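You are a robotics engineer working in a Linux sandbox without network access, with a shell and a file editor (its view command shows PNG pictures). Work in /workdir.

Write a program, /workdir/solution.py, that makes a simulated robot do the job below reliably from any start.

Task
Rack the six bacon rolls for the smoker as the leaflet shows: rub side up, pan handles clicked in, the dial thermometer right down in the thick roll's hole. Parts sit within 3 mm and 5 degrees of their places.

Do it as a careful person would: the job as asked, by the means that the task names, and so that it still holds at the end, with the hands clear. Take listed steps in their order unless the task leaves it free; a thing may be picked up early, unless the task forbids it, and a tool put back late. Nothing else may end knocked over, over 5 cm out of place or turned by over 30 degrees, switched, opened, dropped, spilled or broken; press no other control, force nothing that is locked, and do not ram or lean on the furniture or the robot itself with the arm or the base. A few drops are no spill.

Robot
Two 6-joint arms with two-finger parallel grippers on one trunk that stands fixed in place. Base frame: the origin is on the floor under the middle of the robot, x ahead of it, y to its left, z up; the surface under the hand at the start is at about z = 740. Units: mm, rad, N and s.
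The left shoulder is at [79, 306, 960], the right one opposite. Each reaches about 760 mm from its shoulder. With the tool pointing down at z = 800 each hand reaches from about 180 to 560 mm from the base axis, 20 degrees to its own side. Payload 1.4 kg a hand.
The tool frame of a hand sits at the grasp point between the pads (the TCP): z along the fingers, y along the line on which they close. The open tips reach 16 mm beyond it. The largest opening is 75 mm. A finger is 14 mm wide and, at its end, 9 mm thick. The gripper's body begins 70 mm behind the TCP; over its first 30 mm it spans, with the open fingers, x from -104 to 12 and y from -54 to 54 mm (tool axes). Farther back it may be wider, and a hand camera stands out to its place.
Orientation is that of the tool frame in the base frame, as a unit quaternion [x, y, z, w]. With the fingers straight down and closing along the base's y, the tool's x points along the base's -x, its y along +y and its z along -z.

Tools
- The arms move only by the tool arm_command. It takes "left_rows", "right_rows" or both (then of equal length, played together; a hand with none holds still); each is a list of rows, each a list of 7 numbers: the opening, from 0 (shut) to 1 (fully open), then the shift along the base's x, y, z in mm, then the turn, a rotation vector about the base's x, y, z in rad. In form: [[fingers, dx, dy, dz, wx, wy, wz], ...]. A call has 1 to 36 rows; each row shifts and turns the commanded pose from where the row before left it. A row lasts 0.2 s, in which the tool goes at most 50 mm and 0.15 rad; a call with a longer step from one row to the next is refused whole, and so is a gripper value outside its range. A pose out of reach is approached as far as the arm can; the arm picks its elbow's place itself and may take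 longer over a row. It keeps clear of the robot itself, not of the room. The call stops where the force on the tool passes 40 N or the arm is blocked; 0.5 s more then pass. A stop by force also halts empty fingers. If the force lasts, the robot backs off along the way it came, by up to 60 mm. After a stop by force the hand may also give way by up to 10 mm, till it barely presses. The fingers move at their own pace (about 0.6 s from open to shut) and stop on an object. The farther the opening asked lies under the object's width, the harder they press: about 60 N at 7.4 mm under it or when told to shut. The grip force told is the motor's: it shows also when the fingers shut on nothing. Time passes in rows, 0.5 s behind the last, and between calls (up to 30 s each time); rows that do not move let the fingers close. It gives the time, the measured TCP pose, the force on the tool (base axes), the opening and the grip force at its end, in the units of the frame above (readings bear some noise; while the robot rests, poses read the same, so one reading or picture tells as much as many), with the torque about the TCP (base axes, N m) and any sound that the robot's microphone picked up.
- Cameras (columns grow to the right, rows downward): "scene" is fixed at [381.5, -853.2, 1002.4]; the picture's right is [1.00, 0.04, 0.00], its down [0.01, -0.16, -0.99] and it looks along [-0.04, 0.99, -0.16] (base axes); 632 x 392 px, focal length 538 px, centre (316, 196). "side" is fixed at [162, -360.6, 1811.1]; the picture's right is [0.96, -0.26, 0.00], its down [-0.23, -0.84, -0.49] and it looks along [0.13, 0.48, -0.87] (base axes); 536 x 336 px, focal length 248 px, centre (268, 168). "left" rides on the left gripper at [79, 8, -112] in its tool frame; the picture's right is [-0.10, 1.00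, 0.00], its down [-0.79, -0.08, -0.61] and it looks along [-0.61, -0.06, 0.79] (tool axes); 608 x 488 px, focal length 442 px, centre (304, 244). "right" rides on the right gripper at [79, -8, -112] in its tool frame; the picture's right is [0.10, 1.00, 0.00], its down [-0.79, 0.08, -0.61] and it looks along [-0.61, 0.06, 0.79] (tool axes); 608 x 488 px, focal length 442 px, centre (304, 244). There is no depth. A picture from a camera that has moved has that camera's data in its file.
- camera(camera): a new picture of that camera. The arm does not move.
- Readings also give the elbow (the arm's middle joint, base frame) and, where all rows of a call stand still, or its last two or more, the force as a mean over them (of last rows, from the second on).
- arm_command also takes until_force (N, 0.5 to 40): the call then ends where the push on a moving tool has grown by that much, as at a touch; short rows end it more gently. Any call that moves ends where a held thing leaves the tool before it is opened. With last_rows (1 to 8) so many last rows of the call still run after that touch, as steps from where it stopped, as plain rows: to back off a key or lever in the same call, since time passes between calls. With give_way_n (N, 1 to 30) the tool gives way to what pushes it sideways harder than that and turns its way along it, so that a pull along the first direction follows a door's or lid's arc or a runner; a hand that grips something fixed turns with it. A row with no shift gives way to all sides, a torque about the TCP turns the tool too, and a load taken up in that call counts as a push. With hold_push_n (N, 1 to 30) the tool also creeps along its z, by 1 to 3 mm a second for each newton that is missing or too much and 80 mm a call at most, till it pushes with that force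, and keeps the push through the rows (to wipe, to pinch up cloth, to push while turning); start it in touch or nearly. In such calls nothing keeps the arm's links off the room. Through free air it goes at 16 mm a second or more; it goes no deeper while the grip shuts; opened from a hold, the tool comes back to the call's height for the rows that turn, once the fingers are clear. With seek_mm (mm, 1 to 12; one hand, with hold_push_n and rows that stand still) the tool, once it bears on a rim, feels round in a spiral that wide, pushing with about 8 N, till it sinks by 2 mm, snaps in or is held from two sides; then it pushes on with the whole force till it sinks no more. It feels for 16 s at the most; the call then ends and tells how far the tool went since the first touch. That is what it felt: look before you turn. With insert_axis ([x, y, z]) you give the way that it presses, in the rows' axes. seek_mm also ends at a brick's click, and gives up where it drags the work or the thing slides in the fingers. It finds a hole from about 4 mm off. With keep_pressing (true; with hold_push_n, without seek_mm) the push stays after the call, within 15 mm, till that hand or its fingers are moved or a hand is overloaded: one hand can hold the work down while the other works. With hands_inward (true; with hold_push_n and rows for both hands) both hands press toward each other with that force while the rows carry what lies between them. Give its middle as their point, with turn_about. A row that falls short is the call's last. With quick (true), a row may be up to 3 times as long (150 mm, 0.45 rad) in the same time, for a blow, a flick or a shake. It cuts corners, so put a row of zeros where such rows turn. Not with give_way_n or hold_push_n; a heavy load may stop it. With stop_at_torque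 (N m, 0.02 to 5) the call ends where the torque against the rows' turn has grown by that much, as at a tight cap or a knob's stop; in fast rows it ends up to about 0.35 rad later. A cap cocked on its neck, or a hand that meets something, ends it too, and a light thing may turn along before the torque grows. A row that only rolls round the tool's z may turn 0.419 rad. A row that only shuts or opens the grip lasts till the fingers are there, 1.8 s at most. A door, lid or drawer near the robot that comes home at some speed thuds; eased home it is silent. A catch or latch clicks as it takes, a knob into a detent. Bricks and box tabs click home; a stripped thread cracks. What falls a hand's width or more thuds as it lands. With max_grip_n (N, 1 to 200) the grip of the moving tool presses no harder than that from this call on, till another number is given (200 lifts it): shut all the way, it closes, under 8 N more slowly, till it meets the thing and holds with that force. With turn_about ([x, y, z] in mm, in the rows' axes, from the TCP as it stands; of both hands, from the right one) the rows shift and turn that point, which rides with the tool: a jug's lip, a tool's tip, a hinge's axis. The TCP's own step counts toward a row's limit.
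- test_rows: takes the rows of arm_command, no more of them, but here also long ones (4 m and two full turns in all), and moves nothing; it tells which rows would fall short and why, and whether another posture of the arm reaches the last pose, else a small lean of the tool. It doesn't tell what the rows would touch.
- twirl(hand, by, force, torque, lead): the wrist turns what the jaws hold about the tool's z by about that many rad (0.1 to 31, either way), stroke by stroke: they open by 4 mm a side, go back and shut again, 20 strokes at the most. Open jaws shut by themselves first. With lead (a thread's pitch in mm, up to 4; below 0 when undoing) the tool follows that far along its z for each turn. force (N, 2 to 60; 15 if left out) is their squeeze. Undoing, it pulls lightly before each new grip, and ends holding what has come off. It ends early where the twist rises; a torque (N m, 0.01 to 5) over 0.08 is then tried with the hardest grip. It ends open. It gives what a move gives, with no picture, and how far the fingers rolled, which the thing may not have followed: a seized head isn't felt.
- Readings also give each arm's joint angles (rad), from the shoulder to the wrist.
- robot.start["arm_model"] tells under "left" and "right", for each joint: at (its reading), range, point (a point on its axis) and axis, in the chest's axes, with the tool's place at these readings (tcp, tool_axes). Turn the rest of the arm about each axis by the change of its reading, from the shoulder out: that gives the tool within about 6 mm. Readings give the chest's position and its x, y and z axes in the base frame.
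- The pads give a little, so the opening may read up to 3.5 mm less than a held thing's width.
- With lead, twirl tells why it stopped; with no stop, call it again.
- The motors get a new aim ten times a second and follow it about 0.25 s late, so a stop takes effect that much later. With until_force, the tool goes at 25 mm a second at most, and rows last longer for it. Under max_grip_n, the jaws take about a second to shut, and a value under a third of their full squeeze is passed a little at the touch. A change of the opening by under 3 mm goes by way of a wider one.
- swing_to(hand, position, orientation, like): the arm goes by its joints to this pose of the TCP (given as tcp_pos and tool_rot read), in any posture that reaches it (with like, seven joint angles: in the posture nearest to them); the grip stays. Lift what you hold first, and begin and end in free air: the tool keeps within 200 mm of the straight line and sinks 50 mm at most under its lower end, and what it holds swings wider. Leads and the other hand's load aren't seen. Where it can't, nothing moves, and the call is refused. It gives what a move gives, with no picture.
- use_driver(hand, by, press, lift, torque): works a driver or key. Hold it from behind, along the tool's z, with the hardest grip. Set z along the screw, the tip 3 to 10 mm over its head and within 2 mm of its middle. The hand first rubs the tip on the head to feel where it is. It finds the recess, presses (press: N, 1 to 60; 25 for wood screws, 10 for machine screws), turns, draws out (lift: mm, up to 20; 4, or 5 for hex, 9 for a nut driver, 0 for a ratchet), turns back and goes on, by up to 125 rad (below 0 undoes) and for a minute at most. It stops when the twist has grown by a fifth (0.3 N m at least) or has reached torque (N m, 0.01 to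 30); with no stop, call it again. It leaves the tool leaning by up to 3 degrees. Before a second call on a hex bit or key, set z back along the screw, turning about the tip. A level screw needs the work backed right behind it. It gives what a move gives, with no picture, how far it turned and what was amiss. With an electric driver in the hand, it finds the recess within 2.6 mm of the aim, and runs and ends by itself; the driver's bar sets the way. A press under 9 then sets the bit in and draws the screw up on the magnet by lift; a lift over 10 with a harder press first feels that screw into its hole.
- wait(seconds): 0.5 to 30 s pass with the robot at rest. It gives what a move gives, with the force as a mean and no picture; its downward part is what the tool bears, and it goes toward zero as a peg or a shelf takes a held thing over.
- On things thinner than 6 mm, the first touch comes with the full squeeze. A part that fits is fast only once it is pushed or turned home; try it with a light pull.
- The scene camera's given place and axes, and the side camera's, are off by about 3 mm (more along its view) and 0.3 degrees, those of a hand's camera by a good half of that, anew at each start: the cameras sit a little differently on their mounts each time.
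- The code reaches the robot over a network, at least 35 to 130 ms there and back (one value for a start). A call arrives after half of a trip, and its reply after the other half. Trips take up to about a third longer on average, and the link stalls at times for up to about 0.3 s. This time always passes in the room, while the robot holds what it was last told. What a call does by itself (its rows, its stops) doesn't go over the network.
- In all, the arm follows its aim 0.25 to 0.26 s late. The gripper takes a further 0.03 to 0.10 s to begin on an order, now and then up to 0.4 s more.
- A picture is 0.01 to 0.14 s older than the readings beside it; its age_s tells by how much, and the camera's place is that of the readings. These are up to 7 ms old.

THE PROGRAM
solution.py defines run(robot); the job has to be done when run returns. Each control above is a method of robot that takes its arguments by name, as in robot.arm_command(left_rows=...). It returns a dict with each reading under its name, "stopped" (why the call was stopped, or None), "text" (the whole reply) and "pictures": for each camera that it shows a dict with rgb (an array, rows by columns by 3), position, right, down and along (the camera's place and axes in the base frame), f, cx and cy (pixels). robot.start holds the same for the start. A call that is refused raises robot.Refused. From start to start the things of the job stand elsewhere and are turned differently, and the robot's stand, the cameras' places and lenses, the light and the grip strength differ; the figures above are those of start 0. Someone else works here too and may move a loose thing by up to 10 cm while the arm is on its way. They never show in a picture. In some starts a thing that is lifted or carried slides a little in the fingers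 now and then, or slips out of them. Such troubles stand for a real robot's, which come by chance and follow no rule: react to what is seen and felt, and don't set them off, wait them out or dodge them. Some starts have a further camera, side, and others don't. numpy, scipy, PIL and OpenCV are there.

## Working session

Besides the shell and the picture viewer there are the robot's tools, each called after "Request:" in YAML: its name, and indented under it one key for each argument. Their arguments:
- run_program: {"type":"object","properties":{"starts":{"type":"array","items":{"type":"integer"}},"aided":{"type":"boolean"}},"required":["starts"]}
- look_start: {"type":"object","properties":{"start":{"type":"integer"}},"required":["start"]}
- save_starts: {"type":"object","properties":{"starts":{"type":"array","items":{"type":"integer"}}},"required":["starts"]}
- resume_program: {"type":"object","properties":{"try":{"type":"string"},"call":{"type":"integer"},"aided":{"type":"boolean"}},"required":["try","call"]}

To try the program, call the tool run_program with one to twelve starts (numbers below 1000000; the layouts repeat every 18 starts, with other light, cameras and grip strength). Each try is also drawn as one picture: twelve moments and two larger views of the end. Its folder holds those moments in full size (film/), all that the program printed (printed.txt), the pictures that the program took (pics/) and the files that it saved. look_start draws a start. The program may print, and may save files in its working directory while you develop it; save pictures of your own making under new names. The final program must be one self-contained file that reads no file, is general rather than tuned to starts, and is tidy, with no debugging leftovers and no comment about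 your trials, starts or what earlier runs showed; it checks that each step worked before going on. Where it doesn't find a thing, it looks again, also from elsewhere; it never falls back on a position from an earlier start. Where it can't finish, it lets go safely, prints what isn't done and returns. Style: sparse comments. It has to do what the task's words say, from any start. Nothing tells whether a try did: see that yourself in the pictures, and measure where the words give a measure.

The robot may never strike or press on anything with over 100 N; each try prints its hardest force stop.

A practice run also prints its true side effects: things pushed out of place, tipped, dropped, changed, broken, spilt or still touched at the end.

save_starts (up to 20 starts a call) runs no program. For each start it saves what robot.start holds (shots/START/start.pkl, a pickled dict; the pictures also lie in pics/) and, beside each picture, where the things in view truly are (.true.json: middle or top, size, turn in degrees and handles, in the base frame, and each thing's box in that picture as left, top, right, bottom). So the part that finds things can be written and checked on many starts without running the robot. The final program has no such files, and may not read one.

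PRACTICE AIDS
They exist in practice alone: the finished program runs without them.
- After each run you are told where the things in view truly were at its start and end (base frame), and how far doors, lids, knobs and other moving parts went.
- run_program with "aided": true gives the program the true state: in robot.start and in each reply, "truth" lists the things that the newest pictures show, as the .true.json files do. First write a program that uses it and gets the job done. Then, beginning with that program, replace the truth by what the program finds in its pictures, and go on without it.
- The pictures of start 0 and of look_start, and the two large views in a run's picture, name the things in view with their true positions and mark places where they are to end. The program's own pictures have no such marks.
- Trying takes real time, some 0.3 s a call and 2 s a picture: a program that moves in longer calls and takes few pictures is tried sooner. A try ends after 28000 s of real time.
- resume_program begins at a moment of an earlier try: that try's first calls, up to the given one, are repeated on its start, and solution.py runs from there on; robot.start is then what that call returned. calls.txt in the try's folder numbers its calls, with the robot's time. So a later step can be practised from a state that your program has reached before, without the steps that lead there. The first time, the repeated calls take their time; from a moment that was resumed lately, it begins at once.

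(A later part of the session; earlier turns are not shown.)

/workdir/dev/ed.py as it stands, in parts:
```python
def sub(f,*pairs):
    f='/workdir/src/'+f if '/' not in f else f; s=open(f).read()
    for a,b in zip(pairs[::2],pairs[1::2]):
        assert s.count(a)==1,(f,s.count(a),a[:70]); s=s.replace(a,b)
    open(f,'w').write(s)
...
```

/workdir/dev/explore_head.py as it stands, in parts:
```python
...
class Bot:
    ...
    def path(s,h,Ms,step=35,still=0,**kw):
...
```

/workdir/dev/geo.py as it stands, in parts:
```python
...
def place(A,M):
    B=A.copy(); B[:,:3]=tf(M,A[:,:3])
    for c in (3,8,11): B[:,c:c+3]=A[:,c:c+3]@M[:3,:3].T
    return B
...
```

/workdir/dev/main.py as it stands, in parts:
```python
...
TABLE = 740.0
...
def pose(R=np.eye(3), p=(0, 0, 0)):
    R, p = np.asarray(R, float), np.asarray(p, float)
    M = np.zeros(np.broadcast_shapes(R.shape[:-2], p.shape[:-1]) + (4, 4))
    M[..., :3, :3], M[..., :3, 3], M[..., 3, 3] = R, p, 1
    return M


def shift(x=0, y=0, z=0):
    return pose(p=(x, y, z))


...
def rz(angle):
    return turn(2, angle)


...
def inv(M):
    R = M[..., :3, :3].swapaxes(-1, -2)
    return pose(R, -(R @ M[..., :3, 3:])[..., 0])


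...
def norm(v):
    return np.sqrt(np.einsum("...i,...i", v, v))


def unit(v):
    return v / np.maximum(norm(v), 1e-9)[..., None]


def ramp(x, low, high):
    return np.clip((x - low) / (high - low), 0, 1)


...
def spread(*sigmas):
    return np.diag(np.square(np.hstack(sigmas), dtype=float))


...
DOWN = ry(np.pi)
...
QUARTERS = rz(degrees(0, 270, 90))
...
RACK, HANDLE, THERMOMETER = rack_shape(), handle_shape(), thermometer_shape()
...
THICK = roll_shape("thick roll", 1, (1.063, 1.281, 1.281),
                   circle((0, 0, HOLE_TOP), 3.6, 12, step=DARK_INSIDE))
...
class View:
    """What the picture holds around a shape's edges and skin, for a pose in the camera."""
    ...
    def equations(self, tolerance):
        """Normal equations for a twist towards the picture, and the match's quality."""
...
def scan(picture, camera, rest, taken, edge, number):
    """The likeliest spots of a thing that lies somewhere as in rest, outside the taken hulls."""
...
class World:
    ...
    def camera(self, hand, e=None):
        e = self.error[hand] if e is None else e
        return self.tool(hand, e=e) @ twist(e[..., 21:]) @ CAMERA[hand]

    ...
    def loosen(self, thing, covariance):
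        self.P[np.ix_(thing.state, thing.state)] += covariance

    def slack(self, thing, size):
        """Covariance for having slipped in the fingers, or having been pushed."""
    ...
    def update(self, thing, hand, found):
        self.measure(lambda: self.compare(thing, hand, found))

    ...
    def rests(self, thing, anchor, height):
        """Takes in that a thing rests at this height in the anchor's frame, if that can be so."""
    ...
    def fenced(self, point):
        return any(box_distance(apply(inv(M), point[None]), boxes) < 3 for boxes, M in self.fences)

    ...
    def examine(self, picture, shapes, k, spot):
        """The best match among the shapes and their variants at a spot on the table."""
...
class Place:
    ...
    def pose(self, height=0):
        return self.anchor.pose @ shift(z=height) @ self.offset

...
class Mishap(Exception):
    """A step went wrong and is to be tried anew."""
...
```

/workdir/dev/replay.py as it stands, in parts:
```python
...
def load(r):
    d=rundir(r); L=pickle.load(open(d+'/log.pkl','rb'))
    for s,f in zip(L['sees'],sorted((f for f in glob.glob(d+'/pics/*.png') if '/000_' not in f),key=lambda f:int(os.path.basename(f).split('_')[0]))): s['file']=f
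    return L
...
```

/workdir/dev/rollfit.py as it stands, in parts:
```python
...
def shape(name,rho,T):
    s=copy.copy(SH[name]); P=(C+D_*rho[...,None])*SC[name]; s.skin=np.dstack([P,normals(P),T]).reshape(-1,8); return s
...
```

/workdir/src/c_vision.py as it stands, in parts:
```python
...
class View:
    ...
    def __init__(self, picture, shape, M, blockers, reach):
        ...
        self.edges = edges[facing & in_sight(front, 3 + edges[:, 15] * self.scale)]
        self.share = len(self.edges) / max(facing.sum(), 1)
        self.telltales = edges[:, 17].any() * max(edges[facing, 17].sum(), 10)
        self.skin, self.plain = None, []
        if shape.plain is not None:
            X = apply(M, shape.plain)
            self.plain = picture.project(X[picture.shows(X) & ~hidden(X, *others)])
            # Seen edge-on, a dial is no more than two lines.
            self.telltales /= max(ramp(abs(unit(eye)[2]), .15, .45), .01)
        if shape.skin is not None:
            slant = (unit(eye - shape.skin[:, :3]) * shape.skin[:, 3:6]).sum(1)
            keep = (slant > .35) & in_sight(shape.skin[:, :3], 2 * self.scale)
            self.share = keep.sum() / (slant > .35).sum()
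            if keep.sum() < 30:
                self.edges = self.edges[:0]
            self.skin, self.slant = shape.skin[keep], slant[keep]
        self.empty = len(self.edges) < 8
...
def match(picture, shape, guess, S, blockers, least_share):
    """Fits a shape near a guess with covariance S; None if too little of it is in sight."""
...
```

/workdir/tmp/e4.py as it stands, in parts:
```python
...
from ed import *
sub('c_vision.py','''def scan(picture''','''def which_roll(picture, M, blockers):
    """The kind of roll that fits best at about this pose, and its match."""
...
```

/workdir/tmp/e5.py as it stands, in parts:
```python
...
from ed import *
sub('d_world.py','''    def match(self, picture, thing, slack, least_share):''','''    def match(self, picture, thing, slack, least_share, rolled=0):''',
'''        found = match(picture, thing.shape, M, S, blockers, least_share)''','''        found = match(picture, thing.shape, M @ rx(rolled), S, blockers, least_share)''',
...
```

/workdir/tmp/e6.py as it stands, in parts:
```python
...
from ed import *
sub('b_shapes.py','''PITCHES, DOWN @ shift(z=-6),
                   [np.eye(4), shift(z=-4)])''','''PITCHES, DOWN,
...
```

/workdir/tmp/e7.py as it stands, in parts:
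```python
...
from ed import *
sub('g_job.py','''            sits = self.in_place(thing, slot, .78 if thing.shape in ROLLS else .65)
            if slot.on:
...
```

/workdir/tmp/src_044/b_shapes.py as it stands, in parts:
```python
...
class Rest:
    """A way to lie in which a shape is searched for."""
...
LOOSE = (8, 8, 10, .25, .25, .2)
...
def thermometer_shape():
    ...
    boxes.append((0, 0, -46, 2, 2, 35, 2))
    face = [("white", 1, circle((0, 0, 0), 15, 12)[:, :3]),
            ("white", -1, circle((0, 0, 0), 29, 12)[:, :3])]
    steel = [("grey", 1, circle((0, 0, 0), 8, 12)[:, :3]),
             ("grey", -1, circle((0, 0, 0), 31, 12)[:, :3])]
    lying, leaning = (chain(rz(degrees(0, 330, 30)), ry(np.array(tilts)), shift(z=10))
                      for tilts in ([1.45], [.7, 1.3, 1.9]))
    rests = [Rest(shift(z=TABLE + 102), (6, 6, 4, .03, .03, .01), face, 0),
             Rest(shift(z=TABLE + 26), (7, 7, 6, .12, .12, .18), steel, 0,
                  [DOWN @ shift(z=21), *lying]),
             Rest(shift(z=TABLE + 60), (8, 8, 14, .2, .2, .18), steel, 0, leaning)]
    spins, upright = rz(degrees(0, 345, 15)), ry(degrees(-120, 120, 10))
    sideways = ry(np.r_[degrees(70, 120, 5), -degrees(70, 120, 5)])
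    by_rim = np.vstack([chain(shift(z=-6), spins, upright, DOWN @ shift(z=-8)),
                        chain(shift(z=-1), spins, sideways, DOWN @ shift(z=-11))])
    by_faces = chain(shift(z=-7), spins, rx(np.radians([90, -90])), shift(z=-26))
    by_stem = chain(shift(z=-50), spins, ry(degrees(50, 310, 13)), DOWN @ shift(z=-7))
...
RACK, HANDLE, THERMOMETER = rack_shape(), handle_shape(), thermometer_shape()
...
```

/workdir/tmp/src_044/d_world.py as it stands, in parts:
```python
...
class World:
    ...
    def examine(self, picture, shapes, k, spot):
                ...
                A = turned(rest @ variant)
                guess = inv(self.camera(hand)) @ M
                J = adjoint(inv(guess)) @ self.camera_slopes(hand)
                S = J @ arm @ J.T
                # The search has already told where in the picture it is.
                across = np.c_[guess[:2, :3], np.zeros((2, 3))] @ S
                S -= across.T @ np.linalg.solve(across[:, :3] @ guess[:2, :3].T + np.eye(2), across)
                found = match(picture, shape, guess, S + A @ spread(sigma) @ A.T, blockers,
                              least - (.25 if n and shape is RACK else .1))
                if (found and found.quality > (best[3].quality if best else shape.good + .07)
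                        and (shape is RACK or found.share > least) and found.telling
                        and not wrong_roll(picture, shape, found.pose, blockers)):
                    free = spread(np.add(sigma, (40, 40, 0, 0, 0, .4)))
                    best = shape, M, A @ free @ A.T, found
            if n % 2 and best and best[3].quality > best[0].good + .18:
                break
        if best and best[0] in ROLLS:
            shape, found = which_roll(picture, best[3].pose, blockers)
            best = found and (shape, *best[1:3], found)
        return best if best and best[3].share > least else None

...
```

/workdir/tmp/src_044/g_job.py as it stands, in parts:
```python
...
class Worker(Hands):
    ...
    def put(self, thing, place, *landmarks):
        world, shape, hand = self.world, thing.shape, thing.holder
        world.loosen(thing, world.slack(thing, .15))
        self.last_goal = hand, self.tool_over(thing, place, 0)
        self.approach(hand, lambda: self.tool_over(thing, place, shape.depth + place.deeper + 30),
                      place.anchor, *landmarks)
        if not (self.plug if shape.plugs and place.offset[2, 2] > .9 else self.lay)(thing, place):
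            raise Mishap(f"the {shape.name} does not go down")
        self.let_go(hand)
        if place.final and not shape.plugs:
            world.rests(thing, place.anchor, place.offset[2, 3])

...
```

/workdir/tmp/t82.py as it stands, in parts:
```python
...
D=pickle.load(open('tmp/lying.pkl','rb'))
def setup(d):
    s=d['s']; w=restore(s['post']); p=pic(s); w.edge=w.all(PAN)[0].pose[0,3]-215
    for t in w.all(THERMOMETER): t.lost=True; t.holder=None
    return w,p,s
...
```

View /workdir/tmp/m.png

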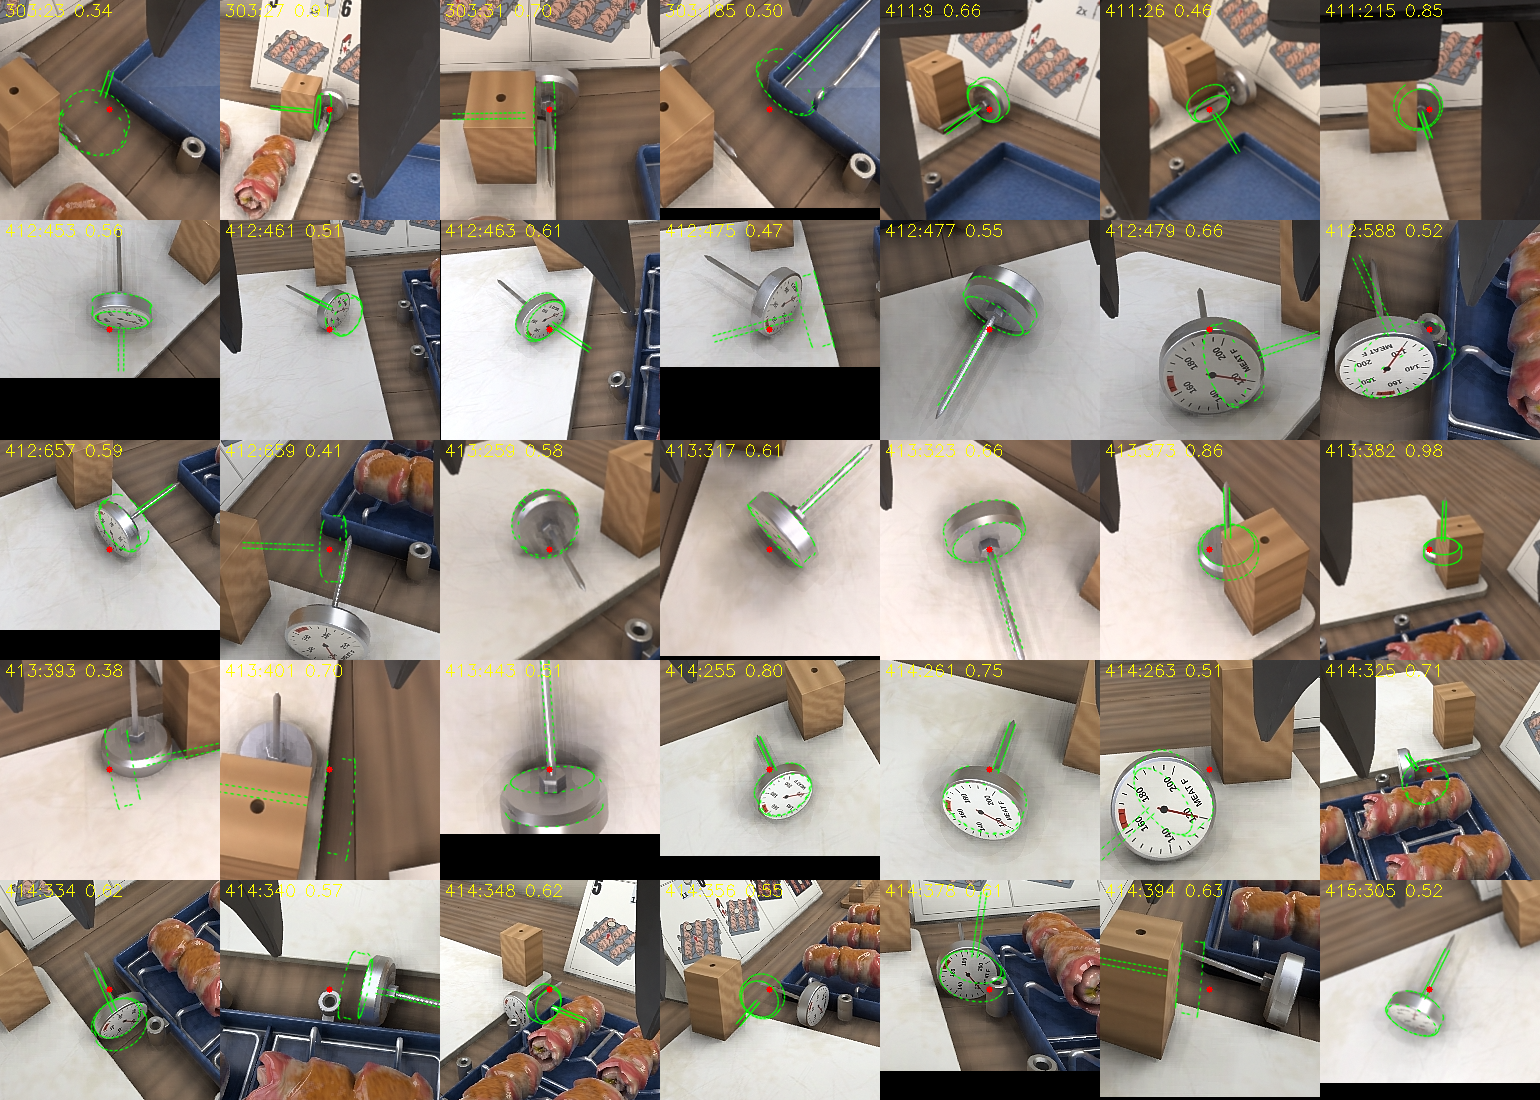

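```bash
cd /workdir && cat > tmp/t87.py <<'E'
import sys,re; sys.path.insert(0,'dev'); sys.path.insert(0,'tmp')
from t82 import *
REC=[]
_m=main.match
def m2(p,shape,g,S,b,ls):
    f=_m(p,shape,g,S,b,ls); REC.append((f,b)); return f
main.match=m2
THERMOMETER.rests[1].sigma=(11,11,6,.12,.12,.18)
FLIP=DOWN@shift(z=14)
def desc(w,p,s,f,b,how):
    W=w.camera(s['hand'])@f.pose; v=View(p,THERMOMETER,f.pose,b,9)
    if v.empty: return None
    v.equations(1); face=unit(inv(f.pose)[:3,3])[2]
    bes=np.mean([0 if u.empty else u.equations(1)[2] for u in [View(p,THERMOMETER,pose(p=way*8/v.scale)@f.pose,b,9) for way in (rz(.6)@QUARTERS)[:,:3,0]]])
    return dict(W=W,q=f.quality,sh=f.share,raw=v.proof/max(ramp(abs(face),.15,.45),.01),bes=bes,face=face,tell=f.telling,how=how)
def two(i):
    d=D[i]; w,p,s=setup(d); c=np.array(d['u']['centre']); out=[]
    hits=[M for M in scan(p,w.camera(s['hand']),THERMOMETER.rests[1],[],w.edge,6) if not w.fenced(M[:3,3]+(0,0,TABLE+30))][:3]
    for h in hits:
        REC.clear(); w.examine(p,(THERMOMETER,),1,h)
        fs=sorted([(f,b) for f,b in REC if f and f.share>.5],key=lambda x:-x[0].quality)[:3]
        for j,(f,b) in enumerate(fs):
            al=[(f,'first')]+[(_m(p,THERMOMETER,f.pose@X,spread(6,6,6,.2,.2,.01),b,.5),n) for X,n in ((np.eye(4),'pol'),(FLIP,'flip'))]
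            for g,how in al:
                if g and g.quality>.5:
                    o=desc(w,p,s,g,b,how)
                    if o: o.update(i=i,j=j,err=norm((o['W']@shift(z=-40.5))[:3,3]-c),hit=norm(h[:2,3]-c[:2])); out.append(o)
    return out
if __name__=='__main__':
    from multiprocessing import Pool
    R=sum(Pool(2).map(two,range(len(D))),[]); pickle.dump(R,open('tmp/t87.pkl','wb'))
E
time OMP_NUM_THREADS=1 python tmp/t87.py; cat > tmp/t88.py <<'E'
import pickle,numpy as np
R=pickle.load(open('tmp/t87.pkl','rb'))
def rate(ok,use):
    good=bad=0
    for i in range(133):
        g=b=False
        for h in {r['hit'] for r in R if r['i']==i}:
            c=[r for r in R if r['i']==i and r['hit']==h and use(r) and r['sh']>.6 and ok(r)]
            if c:
                r=max(c,key=lambda r:r['q'])
                if r['err']<32: g=True
                else: b=True
        good+=g; bad+=b
    return good,bad
uses={'first':lambda r:r['how']=='first','pol1':lambda r:r['how']=='first' or r['how']=='pol' and r['j']==0,'pol3':lambda r:r['how']!='flip','all1':lambda r:r['how']=='first' or r['j']==0,'all':lambda r:True}
oks={'now':lambda r:r['q']>.67 and r['tell'],'raw':lambda r:r['q']>.67 and r['raw']>.45 and r['q']-r['bes']>.33,'raw.6':lambda r:r['q']>.6 and r['raw']>.45 and r['q']-r['bes']>.33,
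 'raw.6/.55':lambda r:r['q']>.6 and r['raw']>.55 and r['q']-r['bes']>.33,
 'edge':lambda r:r['q']>.67 and r['raw']>(.45 if abs(r['face'])>.35 else .65) and r['q']-r['bes']>.33,
 'edge.6':lambda r:r['q']>.6 and r['raw']>(.45 if abs(r['face'])>.35 else .65) and r['q']-r['bes']>.33}
for n,ok in oks.items(): print(n,{u:rate(ok,f) for u,f in uses.items()})
for r in R:
    if r['err']>32 and r['q']>.67 and r['raw']>.45 and r['q']-r['bes']>.33 and r['sh']>.6: print(r['i'],r['how'],{k:round(float(r[k]),2) for k in ('err','q','sh','raw','bes','face')},r['W'][:3,3].round())
E
python tmp/t88.py
```

```text
now {'first': (34, 1), 'pol1': (39, 0), 'pol3': (39, 1), 'all1': (40, 2), 'all': (44, 4)}
raw {'first': (63, 12), 'pol1': (72, 12), 'pol3': (72, 12), 'all1': (74, 13), 'all': (78, 14)}
raw.6 {'first': (66, 15), 'pol1': (77, 18), 'pol3': (77, 18), 'all1': (79, 19), 'all': (83, 22)}
raw.6/.55 {'first': (55, 8), 'pol1': (66, 11), 'pol3': (66, 12), 'all1': (68, 12), 'all': (72, 16)}
edge {'first': (55, 5), 'pol1': (63, 4), 'pol3': (63, 6), 'all1': (64, 5), 'all': (68, 8)}
edge.6 {'first': (59, 6), 'pol1': (69, 7), 'pol3': (69, 10), 'all1': (70, 8), 'all': (74, 14)}
0 pol {'err': 57.97, 'q': 0.77, 'sh': 1.0, 'raw': 0.73, 'bes': 0.38, 'face': 0.43} [598. 188. 756.]
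1 flip {'err': 75.35, 'q': 0.75, 'sh': 0.78, 'raw': 0.78, 'bes': 0.36, 'face': 0.57} [586. 182. 759.]
2 first {'err': 46.18, 'q': 0.74, 'sh': 0.65, 'raw': 0.63, 'bes': 0.35, 'face': -0.1} [584. 174. 756.]
2 pol {'err': 42.61, 'q': 0.79, 'sh': 0.67, 'raw': 0.78, 'bes': 0.39, 'face': -0.1} [577. 173. 759.]
10 flip {'err': 106.67, 'q': 0.77, 'sh': 0.61, 'raw': 0.49, 'bes': 0.36, 'face': 0.8} [615. 177. 738.]
10 flip {'err': 105.4, 'q': 0.76, 'sh': 0.61, 'raw': 0.49, 'bes': 0.36, 'face': 0.8} [614. 177. 739.]
10 first {'err': 89.8, 'q': 0.75, 'sh': 0.61, 'raw': 0.49, 'bes': 0.35, 'face': 0.78} [600. 175. 748.]
11 first {'err': 301.64, 'q': 0.68, 'sh': 0.62, 'raw': 0.46, 'bes': 0.29, 'face': 0.04} [ 435. -124.  771.]
17 flip {'err': 35.65, 'q': 0.78, 'sh': 0.67, 'raw': 0.8, 'bes': 0.4, 'face': -0.02} [539. 174. 757.]
37 flip {'err': 60.53, 'q': 0.69, 'sh': 0.92, 'raw': 0.81, 'bes': 0.35, 'face': -0.0} [553. 258. 769.]
44 first {'err': 127.71, 'q': 0.68, 'sh': 0.65, 'raw': 0.7, 'bes': 0.19, 'face': -0.07} [681. 283. 754.]
51 pol {'err': 32.18, 'q': 0.71, 'sh': 0.98, 'raw': 0.57, 'bes': 0.27, 'face': -0.01} [499. 217. 743.]
64 flip {'err': 68.84, 'q': 0.74, 'sh': 0.75, 'raw': 0.76, 'bes': 0.41, 'face': 0.72} [554. 237. 762.]
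67 flip {'err': 67.23, 'q': 0.68, 'sh': 0.7, 'raw': 0.64, 'bes': 0.28, 'face': 0.75} [555. 236. 763.]
70 first {'err': 47.07, 'q': 0.76, 'sh': 0.67, 'raw': 0.76, 'bes': 0.15, 'face': -0.0} [598. 196. 786.]
70 first {'err': 52.96, 'q': 0.75, 'sh': 0.61, 'raw': 0.7, 'bes': 0.15, 'face': -0.06} [595. 185. 791.]
70 first {'err': 40.38, 'q': 0.7, 'sh': 0.67, 'raw': 0.72, 'bes': 0.18, 'face': -0.07} [596. 201. 779.]
70 pol {'err': 52.91, 'q': 0.76, 'sh': 0.61, 'raw': 0.7, 'bes': 0.15, 'face': -0.06} [594. 186. 791.]
70 first {'err': 38.17, 'q': 0.7, 'sh': 0.67, 'raw': 0.72, 'bes': 0.2, 'face': -0.06} [597. 204. 776.]
71 first {'err': 95.55, 'q': 0.75, 'sh': 0.73, 'raw': 0.87, 'bes': 0.22, 'face': -0.01} [598. 149. 789.]
71 pol {'err': 94.24, 'q': 0.76, 'sh': 0.75, 'raw': 0.85, 'bes': 0.21, 'face': -0.01} [598. 150. 789.]
74 flip {'err': 72.07, 'q': 0.69, 'sh': 0.73, 'raw': 0.68, 'bes': 0.32, 'face': 0.62} [557. 235. 759.]
75 first {'err': 161.14, 'q': 0.72, 'sh': 0.89, 'raw': 0.5, 'bes': 0.21, 'face': 0.02} [380. 158. 765.]
75 pol {'err': 164.83, 'q': 0.74, 'sh': 0.89, 'raw': 0.48, 'bes': 0.2, 'face': 0.03} [379. 154. 762.]
80 pol {'err': 33.22, 'q': 0.84, 'sh': 0.7, 'raw': 0.49, 'bes': 0.31, 'face': 0.06} [511. 341. 754.]
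80 pol {'err': 32.38, 'q': 0.86, 'sh': 0.76, 'raw': 0.51, 'bes': 0.31, 'face': 0.06} [511. 341. 755.]
82 first {'err': 32.36, 'q': 0.75, 'sh': 0.73, 'raw': 0.5, 'bes': 0.29, 'face': 0.57} [519. 351. 761.]
84 first {'err': 55.84, 'q': 0.69, 'sh': 0.87, 'raw': 0.65, 'bes': 0.36, 'face': 0.14} [533. 226. 773.]
84 pol {'err': 55.7, 'q': 0.69, 'sh': 0.87, 'raw': 0.64, 'bes': 0.35, 'face': 0.14} [532. 226. 775.]
88 first {'err': 47.3, 'q': 0.76, 'sh': 1.0, 'raw': 0.61, 'bes': 0.24, 'face': -0.1} [512. 244. 770.]
88 pol {'err': 47.3, 'q': 0.75, 'sh': 1.0, 'raw': 0.61, 'bes': 0.23, 'face': -0.1} [512. 244. 770.]
88 pol {'err': 46.63, 'q': 0.67, 'sh': 1.0, 'raw': 0.61, 'bes': 0.23, 'face': -0.1} [514. 247. 766.]
88 first {'err': 47.13, 'q': 0.74, 'sh': 1.0, 'raw': 0.62, 'bes': 0.25, 'face': -0.11} [513. 245. 768.]
88 pol {'err': 47.19, 'q': 0.74, 'sh': 1.0, 'raw': 0.61, 'bes': 0.24, 'face': -0.11} [513. 245. 769.]
88 first {'err': 46.8, 'q': 0.71, 'sh': 1.0, 'raw': 0.6, 'bes': 0.24, 'face': -0.11} [514. 247. 766.]
88 pol {'err': 46.77, 'q': 0.71, 'sh': 1.0, 'raw': 0.58, 'bes': 0.26, 'face': -0.11} [514. 247. 765.]
95 flip {'err': 39.06, 'q': 0.92, 'sh': 0.84, 'raw': 0.73, 'bes': 0.5, 'face': 0.44} [505. 221. 752.]
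101 flip {'err': 48.92, 'q': 0.7, 'sh': 0.74, 'raw': 0.72, 'bes': 0.22, 'face': 0.66} [527. 370. 772.]
107 first {'err': 93.23, 'q': 0.93, 'sh': 0.68, 'raw': 0.45, 'bes': 0.06, 'face': 0.05} [570. 256. 774.]
107 pol {'err': 91.94, 'q': 0.93, 'sh': 0.68, 'raw': 0.45, 'bes': 0.06, 'face': 0.05} [568. 256. 776.]
111 first {'err': 63.01, 'q': 0.67, 'sh': 0.63, 'raw': 0.65, 'bes': 0.26, 'face': 0.01} [478. 220. 773.]
120 first {'err': 34.12, 'q': 0.72, 'sh': 1.0, 'raw': 0.72, 'bes': 0.32, 'face': -0.66} [439. 296. 759.]
120 pol {'err': 33.83, 'q': 0.71, 'sh': 1.0, 'raw': 0.73, 'bes': 0.32, 'face': -0.65} [439. 296. 759.]
120 flip {'err': 51.02, 'q': 0.74, 'sh': 0.73, 'raw': 0.74, 'bes': 0.35, 'face': 0.59} [439. 291. 772.]
real	4m29.902s
user	8m32.216s
sys	0m3.096s
```

```bash
cd /workdir && python - <<'E'
import sys; sys.path.insert(0,'dev')
from ed import *
sub('c_vision.py','''            self.telltales /= max(ramp(abs(unit(eye)[2]), .15, .45), .01)''','''            self.telltales /= .7 + .3 * ramp(abs(unit(eye)[2]), .15, .45)''')
sub('b_shapes.py','Rest(shift(z=TABLE + 26), (7, 7, 6, .12, .12, .18)','Rest(shift(z=TABLE + 26), (11, 11, 6, .12, .12, .18)')
sub('d_world.py','''                              least - (.25 if n and shape is RACK else .1))
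''','''                              least - (.25 if n and shape is RACK else .1))
                if found and k and shape.plugs and found.quality > shape.good - .1:
                    again = match(picture, shape, found.pose, spread(LOOSE) / 2, blockers, least)
                    found = again if again and again.quality > found.quality else found
''')
E
FULL=1 OMP_NUM_THREADS=1 python tmp/t82.py; grep -n "" runs/044_start413/notes.txt | grep -E "(WORK_ON|PICK|PUT|MISHAP|LOCATE|INSPECT|DROP|NUDGE|  =>|   #)" | tail -62 | cut -c1-170
```

```text
041_start303 9:0+ 15:1+ 17:0? 23:0x 27:1x 31:0x 33:0+ 35:0+ 38:4+ 151:0+ 159:0x 173:-x 185:1x 215:1+ 229:-x
043_start411 9:0x 21:0+ 23:0+ 26:2x 62:5x 185:0+ 215:0x
044_start412 447:1x 449:0+ 451:0+ 453:1x 461:1x 463:0? 465:0? 467:0x 475:0x 477:0+ 479:0x 522:0+ 526:0+ 528:1x 544:5+ 548:1+ 550:1+ 552:0+ 558:3x 576:3+ 582:0+ 584:1? 586:0+ 588:0+ 605:1+ 655:0+ 657:0x 659:0+
044_start413 232:0+ 234:0x 236:0+ 244:0x 250:0+ 259:0x 313:0+ 315:0+ 317:1x 319:0+ 323:0x 371:0+ 373:0x 375:-x 377:0+ 379:-x 382:1x 389:0+ 391:3+ 393:0+ 401:1? 403:0+ 405:-x 408:-x 419:2+ 421:5x 423:-x 443:0x
044_start414 253:0? 255:1x 257:2x 259:0? 261:1? 263:0x 307:0? 309:0? 311:1? 314:0? 316:0? 325:0x 334:1x 336:0? 338:2? 340:0? 348:1x 356:0x 359:-x 366:4x 378:0x 394:1x
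044_start415 305:0x 309:0? 319:0x 357:0x 528:0+ 530:0x 532:0+ 534:0x 546:1x 568:0x 574:0x 582:0x 593:0x 625:0x
044_start416 287:0+ 291:0+ 307:1+ 309:-x 311:0+ 328:0+ 354:1+ 360:0? 362:0+ 364:0+ 366:1x 382:0+
044_start417 252:0+ 254:0x 256:0x 262:-x 277:-x 284:0x 288:0x
rank<3 0.8571428571428571 found 0.3533834586466165 time 1.4360902255639099
37:PICK rack1 right w=58 at [ 399.9 -335.3  750. ] z=[0.0, -0.0, -1.0] y=[0.99, 0.1, 0.0]
42:PUT rack1 w=57.0 final=True at [355.5  -9.7 744. ] z=[0.0, -0.01, -1.0] intool [-1.6  0.6 19.8]
51:  => off [-0.6  0.1  0.2 -0.1 -0.3  0.1]
52:INSPECT far rack
55:WORK_ON far right roll
56:PICK slim1 left w=43 at [447.9 208.7 767.5] z=[0.49, -0.08, -0.87] y=[0.12, 0.99, -0.02]
61:PUT slim1 w=42.2 final=True at [478.  -89.7 775.9] z=[0.5, -0.01, -0.87] intool [-0.4  0.2 10.9]
69:  => off [-1.1  0.7  0.1  0.4  0.3  0.1]
70:WORK_ON far middle roll
71:PICK slim4 left w=43 at [316.6 219.1 767.8] z=[0.26, -0.05, -0.96] y=[0.08, 1.0, -0.03]
76:PUT slim4 w=42.0 final=True at [479.2 -12.6 776. ] z=[0.25, 0.0, -0.97] intool [ 0.7  0.2 10.4]
85:  => off [-1.   0.3  0.2 -0.4  0.4  0.2]
86:WORK_ON far left roll
87:PICK slim0 left w=43 at [459.8 286.4 767.7] z=[0.13, -0.02, -0.99] y=[0.04, 1.0, -0.02]
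92:PUT slim0 w=42.1 final=True at [480.1  65.6 776. ] z=[0.13, 0.0, -0.99] intool [-0.1  0.5 10.9]
99:  => off [-0.6  0.   0.2 -0.3 -0.1 -0.2]
100:WORK_ON near right roll
101:PICK slim2 left w=43 at [321.  301.3 767.9] z=[-0.03, -0.16, -0.99] y=[0.13, 0.98, -0.16]
106:PUT slim2 w=41.8 final=True at [357.7 -89.3 776.1] z=[-0.01, -0.14, -0.99] intool [ 0.7  0.2 10.3]
114:  => off [ 0.6  0.9  0.2 -0.2 -0.   0.2]
115:WORK_ON near left roll
116:PICK slim3 left w=43 at [366.8 406.  767. ] z=[0.11, -0.02, -0.99] y=[-0.99, 0.12, -0.12]
121:PUT slim3 w=41.7 final=True at [358.7  66.2 776.1] z=[-0.0, -0.12, -0.99] intool [ 0.5 -0.2 10.3]
128:  => off [0.5 0.8 0.2 0.4 0.1 0.2]
129:INSPECT far right roll
132:WORK_ON thick roll
133:PICK thick left w=55 at [514.7 394.9 770.8] z=[-0.04, -0.01, -1.0] y=[0.97, 0.22, -0.04]
138:PUT thick w=53.9 final=True at [358.5 -12.6 781.2] z=[-0.02, -0.0, -1.0] intool [-1.9  0.6  9.4]
151:  => off [ 1.1  1.1  0.2 -0.8 -0.3  0.3]
152:INSPECT thick roll
156:PICK ther left w=47 at [549.6 189.9 838.4] z=[0.84, -0.22, -0.5] y=[0.26, 0.96, 0.01]
161:DROP [486.1 229.8 778. ] [0.5 0.9 0. ]
163:WORK_ON thermometer
164:LOCATE ther
178:PICK ther left w=47 at [489.9 230.9 770.5] z=[0.02, -0.49, -0.87] y=[-0.87, 0.43, -0.25]
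183:PUT ther w=45.3 final=True at [360.4 -10.4 851.1] z=[-0.24, -0.91, -0.34] intool [-5.   0.4  4.8]
185:LOCATE thick
200:  => off [-0.8 -1.9  0.1  0.8 -1.7 -0.5]
201:INSPECT thermometer
204:PICK ther left w=47 at [358.7  -7.5 851.2] z=[-0.24, -0.92, -0.31] y=[0.96, -0.27, 0.03]
209:DROP [521.1 278.5 777.4] [0.7 0.7 0. ]
211:WORK_ON thermometer
212:LOCATE ther
217:PICK ther left w=47 at [530.1 276.5 769.9] z=[0.01, -0.34, -0.94] y=[-0.74, 0.63, -0.23]
219:LOCATE ther
225:PUT ther w=44.8 final=True at [360.3 -10.7 851.1] z=[0.26, -0.95, -0.17] intool [-1.   0.5 10.4]
227:LOCATE thick
237:  => off [-0.1 -1.1  1.4  1.4 -2.3 -0.7]
238:INSPECT thermometer
241:PICK ther left w=47 at [357.9  -9.6 851.4] z=[-0.26, -0.95, -0.15] y=[0.96, -0.27, 0.05]
246:DROP [517.4 240.8 799.4] [ 0.7 -0.8 -0. ]
248:WORK_ON thermometer
249:LOCATE ther
273:PICK ther left w=4 at [557.2 235.2 748.9] z=[0.68, -0.39, -0.62] y=[0.5, 0.87, -0.0]
278:PUT ther w=2.2 final=False at [367.3 294.1 773.6] z=[-0.05, -0.62, -0.78] intool [38.6  0.4 37.5]
289:  => off [ 2.2  2.5 -1.1  1.5 -1.8  0.2]
290:WORK_ON thermometer
291:PICK ther left w=47 at [366.2 295.2 776.7] z=[0.04, 0.53, -0.85] y=[1.0, -0.08, -0.0]
296:PUT ther w=44.8 final=True at [361.4 -12.8 851. ] z=[0.61, -0.63, -0.49] intool [-7.2  0.4  5.1]
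298:LOCATE thick
306:  => off [-4.4  0.6  0.5 -2.6  1.3 -0. ]
308:INSPECT thermometer
```

```bash
cd /workdir && tail -22 runs/044_start413/notes.txt | cut -c1-330; cat runs/044_start413/printed.txt; cat dev/final.py; python dev/final.py 044_start413
```

```text
WORK_ON thermometer
PICK ther left w=47 at [366.2 295.2 776.7] z=[0.04, 0.53, -0.85] y=[1.0, -0.08, -0.0]
 #445 l 0.1s ther 0.84/0.9 (-1.0,0.3,2.3;0,-1), meatB 0.99/0.2
 #447 l 0.3s ther 0.72/0.9** (-1.0,0.4,2.0;0,-1)
 #449 l 0.3s ther 0.78/1.0**
 #452 l 0.2s ther 0.97/1.0 (-0.8,-0.0,1.0;0,0), meatB 1.00/0.1
PUT ther w=44.8 final=True at [361.4 -12.8 851. ] z=[0.61, -0.63, -0.49] intool [-7.2  0.4  5.1]
 #454 l 0.5s ther 0.95/1.0 (0.4,-0.3,0.1;0,-0), handle0 0.89/0.8, rackB 0.91/0.5, handle1 0.79/0.8**
LOCATE thick
 #456 l 0.8s pan 0.90/0.7**, slim2 0.89/0.9, thick 0.88/0.7, slim3 0.88/1.0, ther 0.90/1.0 (1.2,0.6,0.7;0,1), meatB 0.97/0.2, slim4 0.89/0.7, rack0 0.98/0.1, rack1 0.94/0.4, handle1 0.78/0.2
 #458 l 0.4s ther 0.96/1.0 (0.1,-0.9,-0.1;0,0), handle0 0.87/0.8, rackB 0.92/0.5 (-1.1,-1.4,-0.8;-0,0), handle1 0.81/0.8
     m#459 [-0.6 -0.1 36.1  0.2 -0.2  0.1] F [-0.5, 0.2, -0.1]
 #460 l 0.5s slim1 0.68/0.5, ther 0.95/1.0 (0.3,-0.3,-0.6;0,0), handle0 0.88/0.8, rackB 0.91/0.5 (-1.1,-1.4,-0.8;-0,0), handle1 0.80/0.8
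     m#461 [-0.4 -1.3 23.6  0.2 -0.1 -0. ] F [-0.3, -1.1, 0.2]
     m#462 [-2.7 -2.8 -0.2 -0.5  1.4 -0. ] F [-1.1, 1.7, 3.7]
 #465 l 1.0s slim2 0.80/0.2, ther 0.92/0.8 (2.5,-2.5,0.7;0,0), handle0 0.94/0.6, rackB 0.93/0.7 (-1.0,-1.4,-0.7;-0,0), handle1 0.81/0.4
  => off [-4.4  0.6  0.5 -2.6  1.3 -0. ]
 #467 l 0.8s pan 0.95/0.3, slim0 0.90/1.0, slim1 0.85/0.9, slim2 0.86/0.8, thick 0.84/0.7 (-1.7,2.1,0.3;0,0), slim3 0.86/0.2, ther 0.82/0.8, slim4 0.87/0.4, rack0 0.94/0.3, rack1 0.91/0.1, rackB 0.95/0.2, handle1 0.91/0.4
INSPECT thermometer
 #469 l 1.2s pan 0.96/0.8**, slim0 0.87/0.3, slim1 0.86/0.3, slim2 0.89/0.8 (0.1,-0.3,-0.0;0,3), thick 0.78/0.3 (-1.8,1.9,0.3;0,0), slim3 0.87/0.7, ther 0.79/0.9**, meatB 0.97/0.2, slim4 0.90/0.9, rack0 0.95/0.4, rack1 0.98/0.2, handle1 0.87/0.4
 #472 r 1.4s pan 0.85/0.5, slim0 0.81/1.0**, slim1 0.82/1.0, slim2 0.81/1.0 (0.3,-0.4,-0.1;0,3), thick 0.80/0.9 (-0.9,1.3,-0.1;0,0), slim3 0.75/0.3, ther 0.75/0.6** (1.5,-0.6,0.6;0,0), meatB 0.94/0.6, slim4 0.81/0.8*, rack0 0.95/0.3, rack1 0.90/0.3
BACK_OFF 
near rack: the rack has moved
laid [ 53. -93.] [0.5 0.9 0. ]
inserted after 1
laid [ 75. -35.] [0.7 0.7 0. ]
inserted after 1
laid [ 71. -14.] [ 0.7 -0.8 -0. ]
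inserted after 2
"""last true offsets per slot (aided runs)"""
import sys; sys.path.insert(0,'/workdir/dev')
from track import *
A=[]
for d in sorted(sum([glob.glob(f'/workdir/runs/{r}*') for r in sys.argv[1:]],[])):
    if not os.path.exists(d+'/log.pkl'): continue
    L=pickle.load(open(d+'/log.pkl','rb')); last={}; pan=None
    for s in L['sees']:
        for t in s['truth'] or []:
            if t['name']==NAMES['pan']: pan=np.r_[t['centre'][:2],740]
        if pan is not None: last.update(offs(s['truth'] or [],pan))
    row=[last.get(sl.name,(np.nan,)*4)[:2] for sl in SLOTS if sl.shape in (RACK,SLIM,THICK)]
    A.append(row); print(d[14:].ljust(14),' '.join(f'{x:4.1f},{y:4.1f}|' for x,y in row), f'max {np.nanmax(norm(np.array(row,float))):.1f}')
A=np.array(A,float); print('mean'.ljust(14),' '.join(f'{x:4.1f},{y:4.1f}|' for x,y in np.nanmean(A,0))); print('sd'.ljust(14),' '.join(f'{x:4.1f},{y:4.1f}|' for x,y in np.nanstd(A,0)))
044_start413    0.6, 0.0|  0.4, 1.0| -0.4, 1.0| -0.4, 0.0| -0.4, 0.0|  0.4, 1.0|  0.4, 1.0|  3.4,-1.0| max 3.5
mean            0.6, 0.0|  0.4, 1.0| -0.4, 1.0| -0.4, 0.0| -0.4, 0.0|  0.4, 1.0|  0.4, 1.0|  3.4,-1.0|
sd              0.0, 0.0|  0.0, 0.0|  0.0, 0.0|  0.0, 0.0|  0.0, 0.0|  0.0, 0.0|  0.0, 0.0|  0.0, 0.0|
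```

```bash
cd /workdir && python - <<'E'
import sys; sys.path.insert(0,'dev')
from ed import *
sub('g_job.py','''            raise Mishap(f"the {shape.name} does not go down")
''','''            raise Mishap(f"the {shape.name} does not go down")
        if place.anchor.shape is THICK:
            world.loosen(place.anchor, world.slack(place.anchor, 1))
''')
E
awk 'length>100' src/*.py; python dev/build.py dev/tail.py tmp/lie.py
```

```text
(no output)
```

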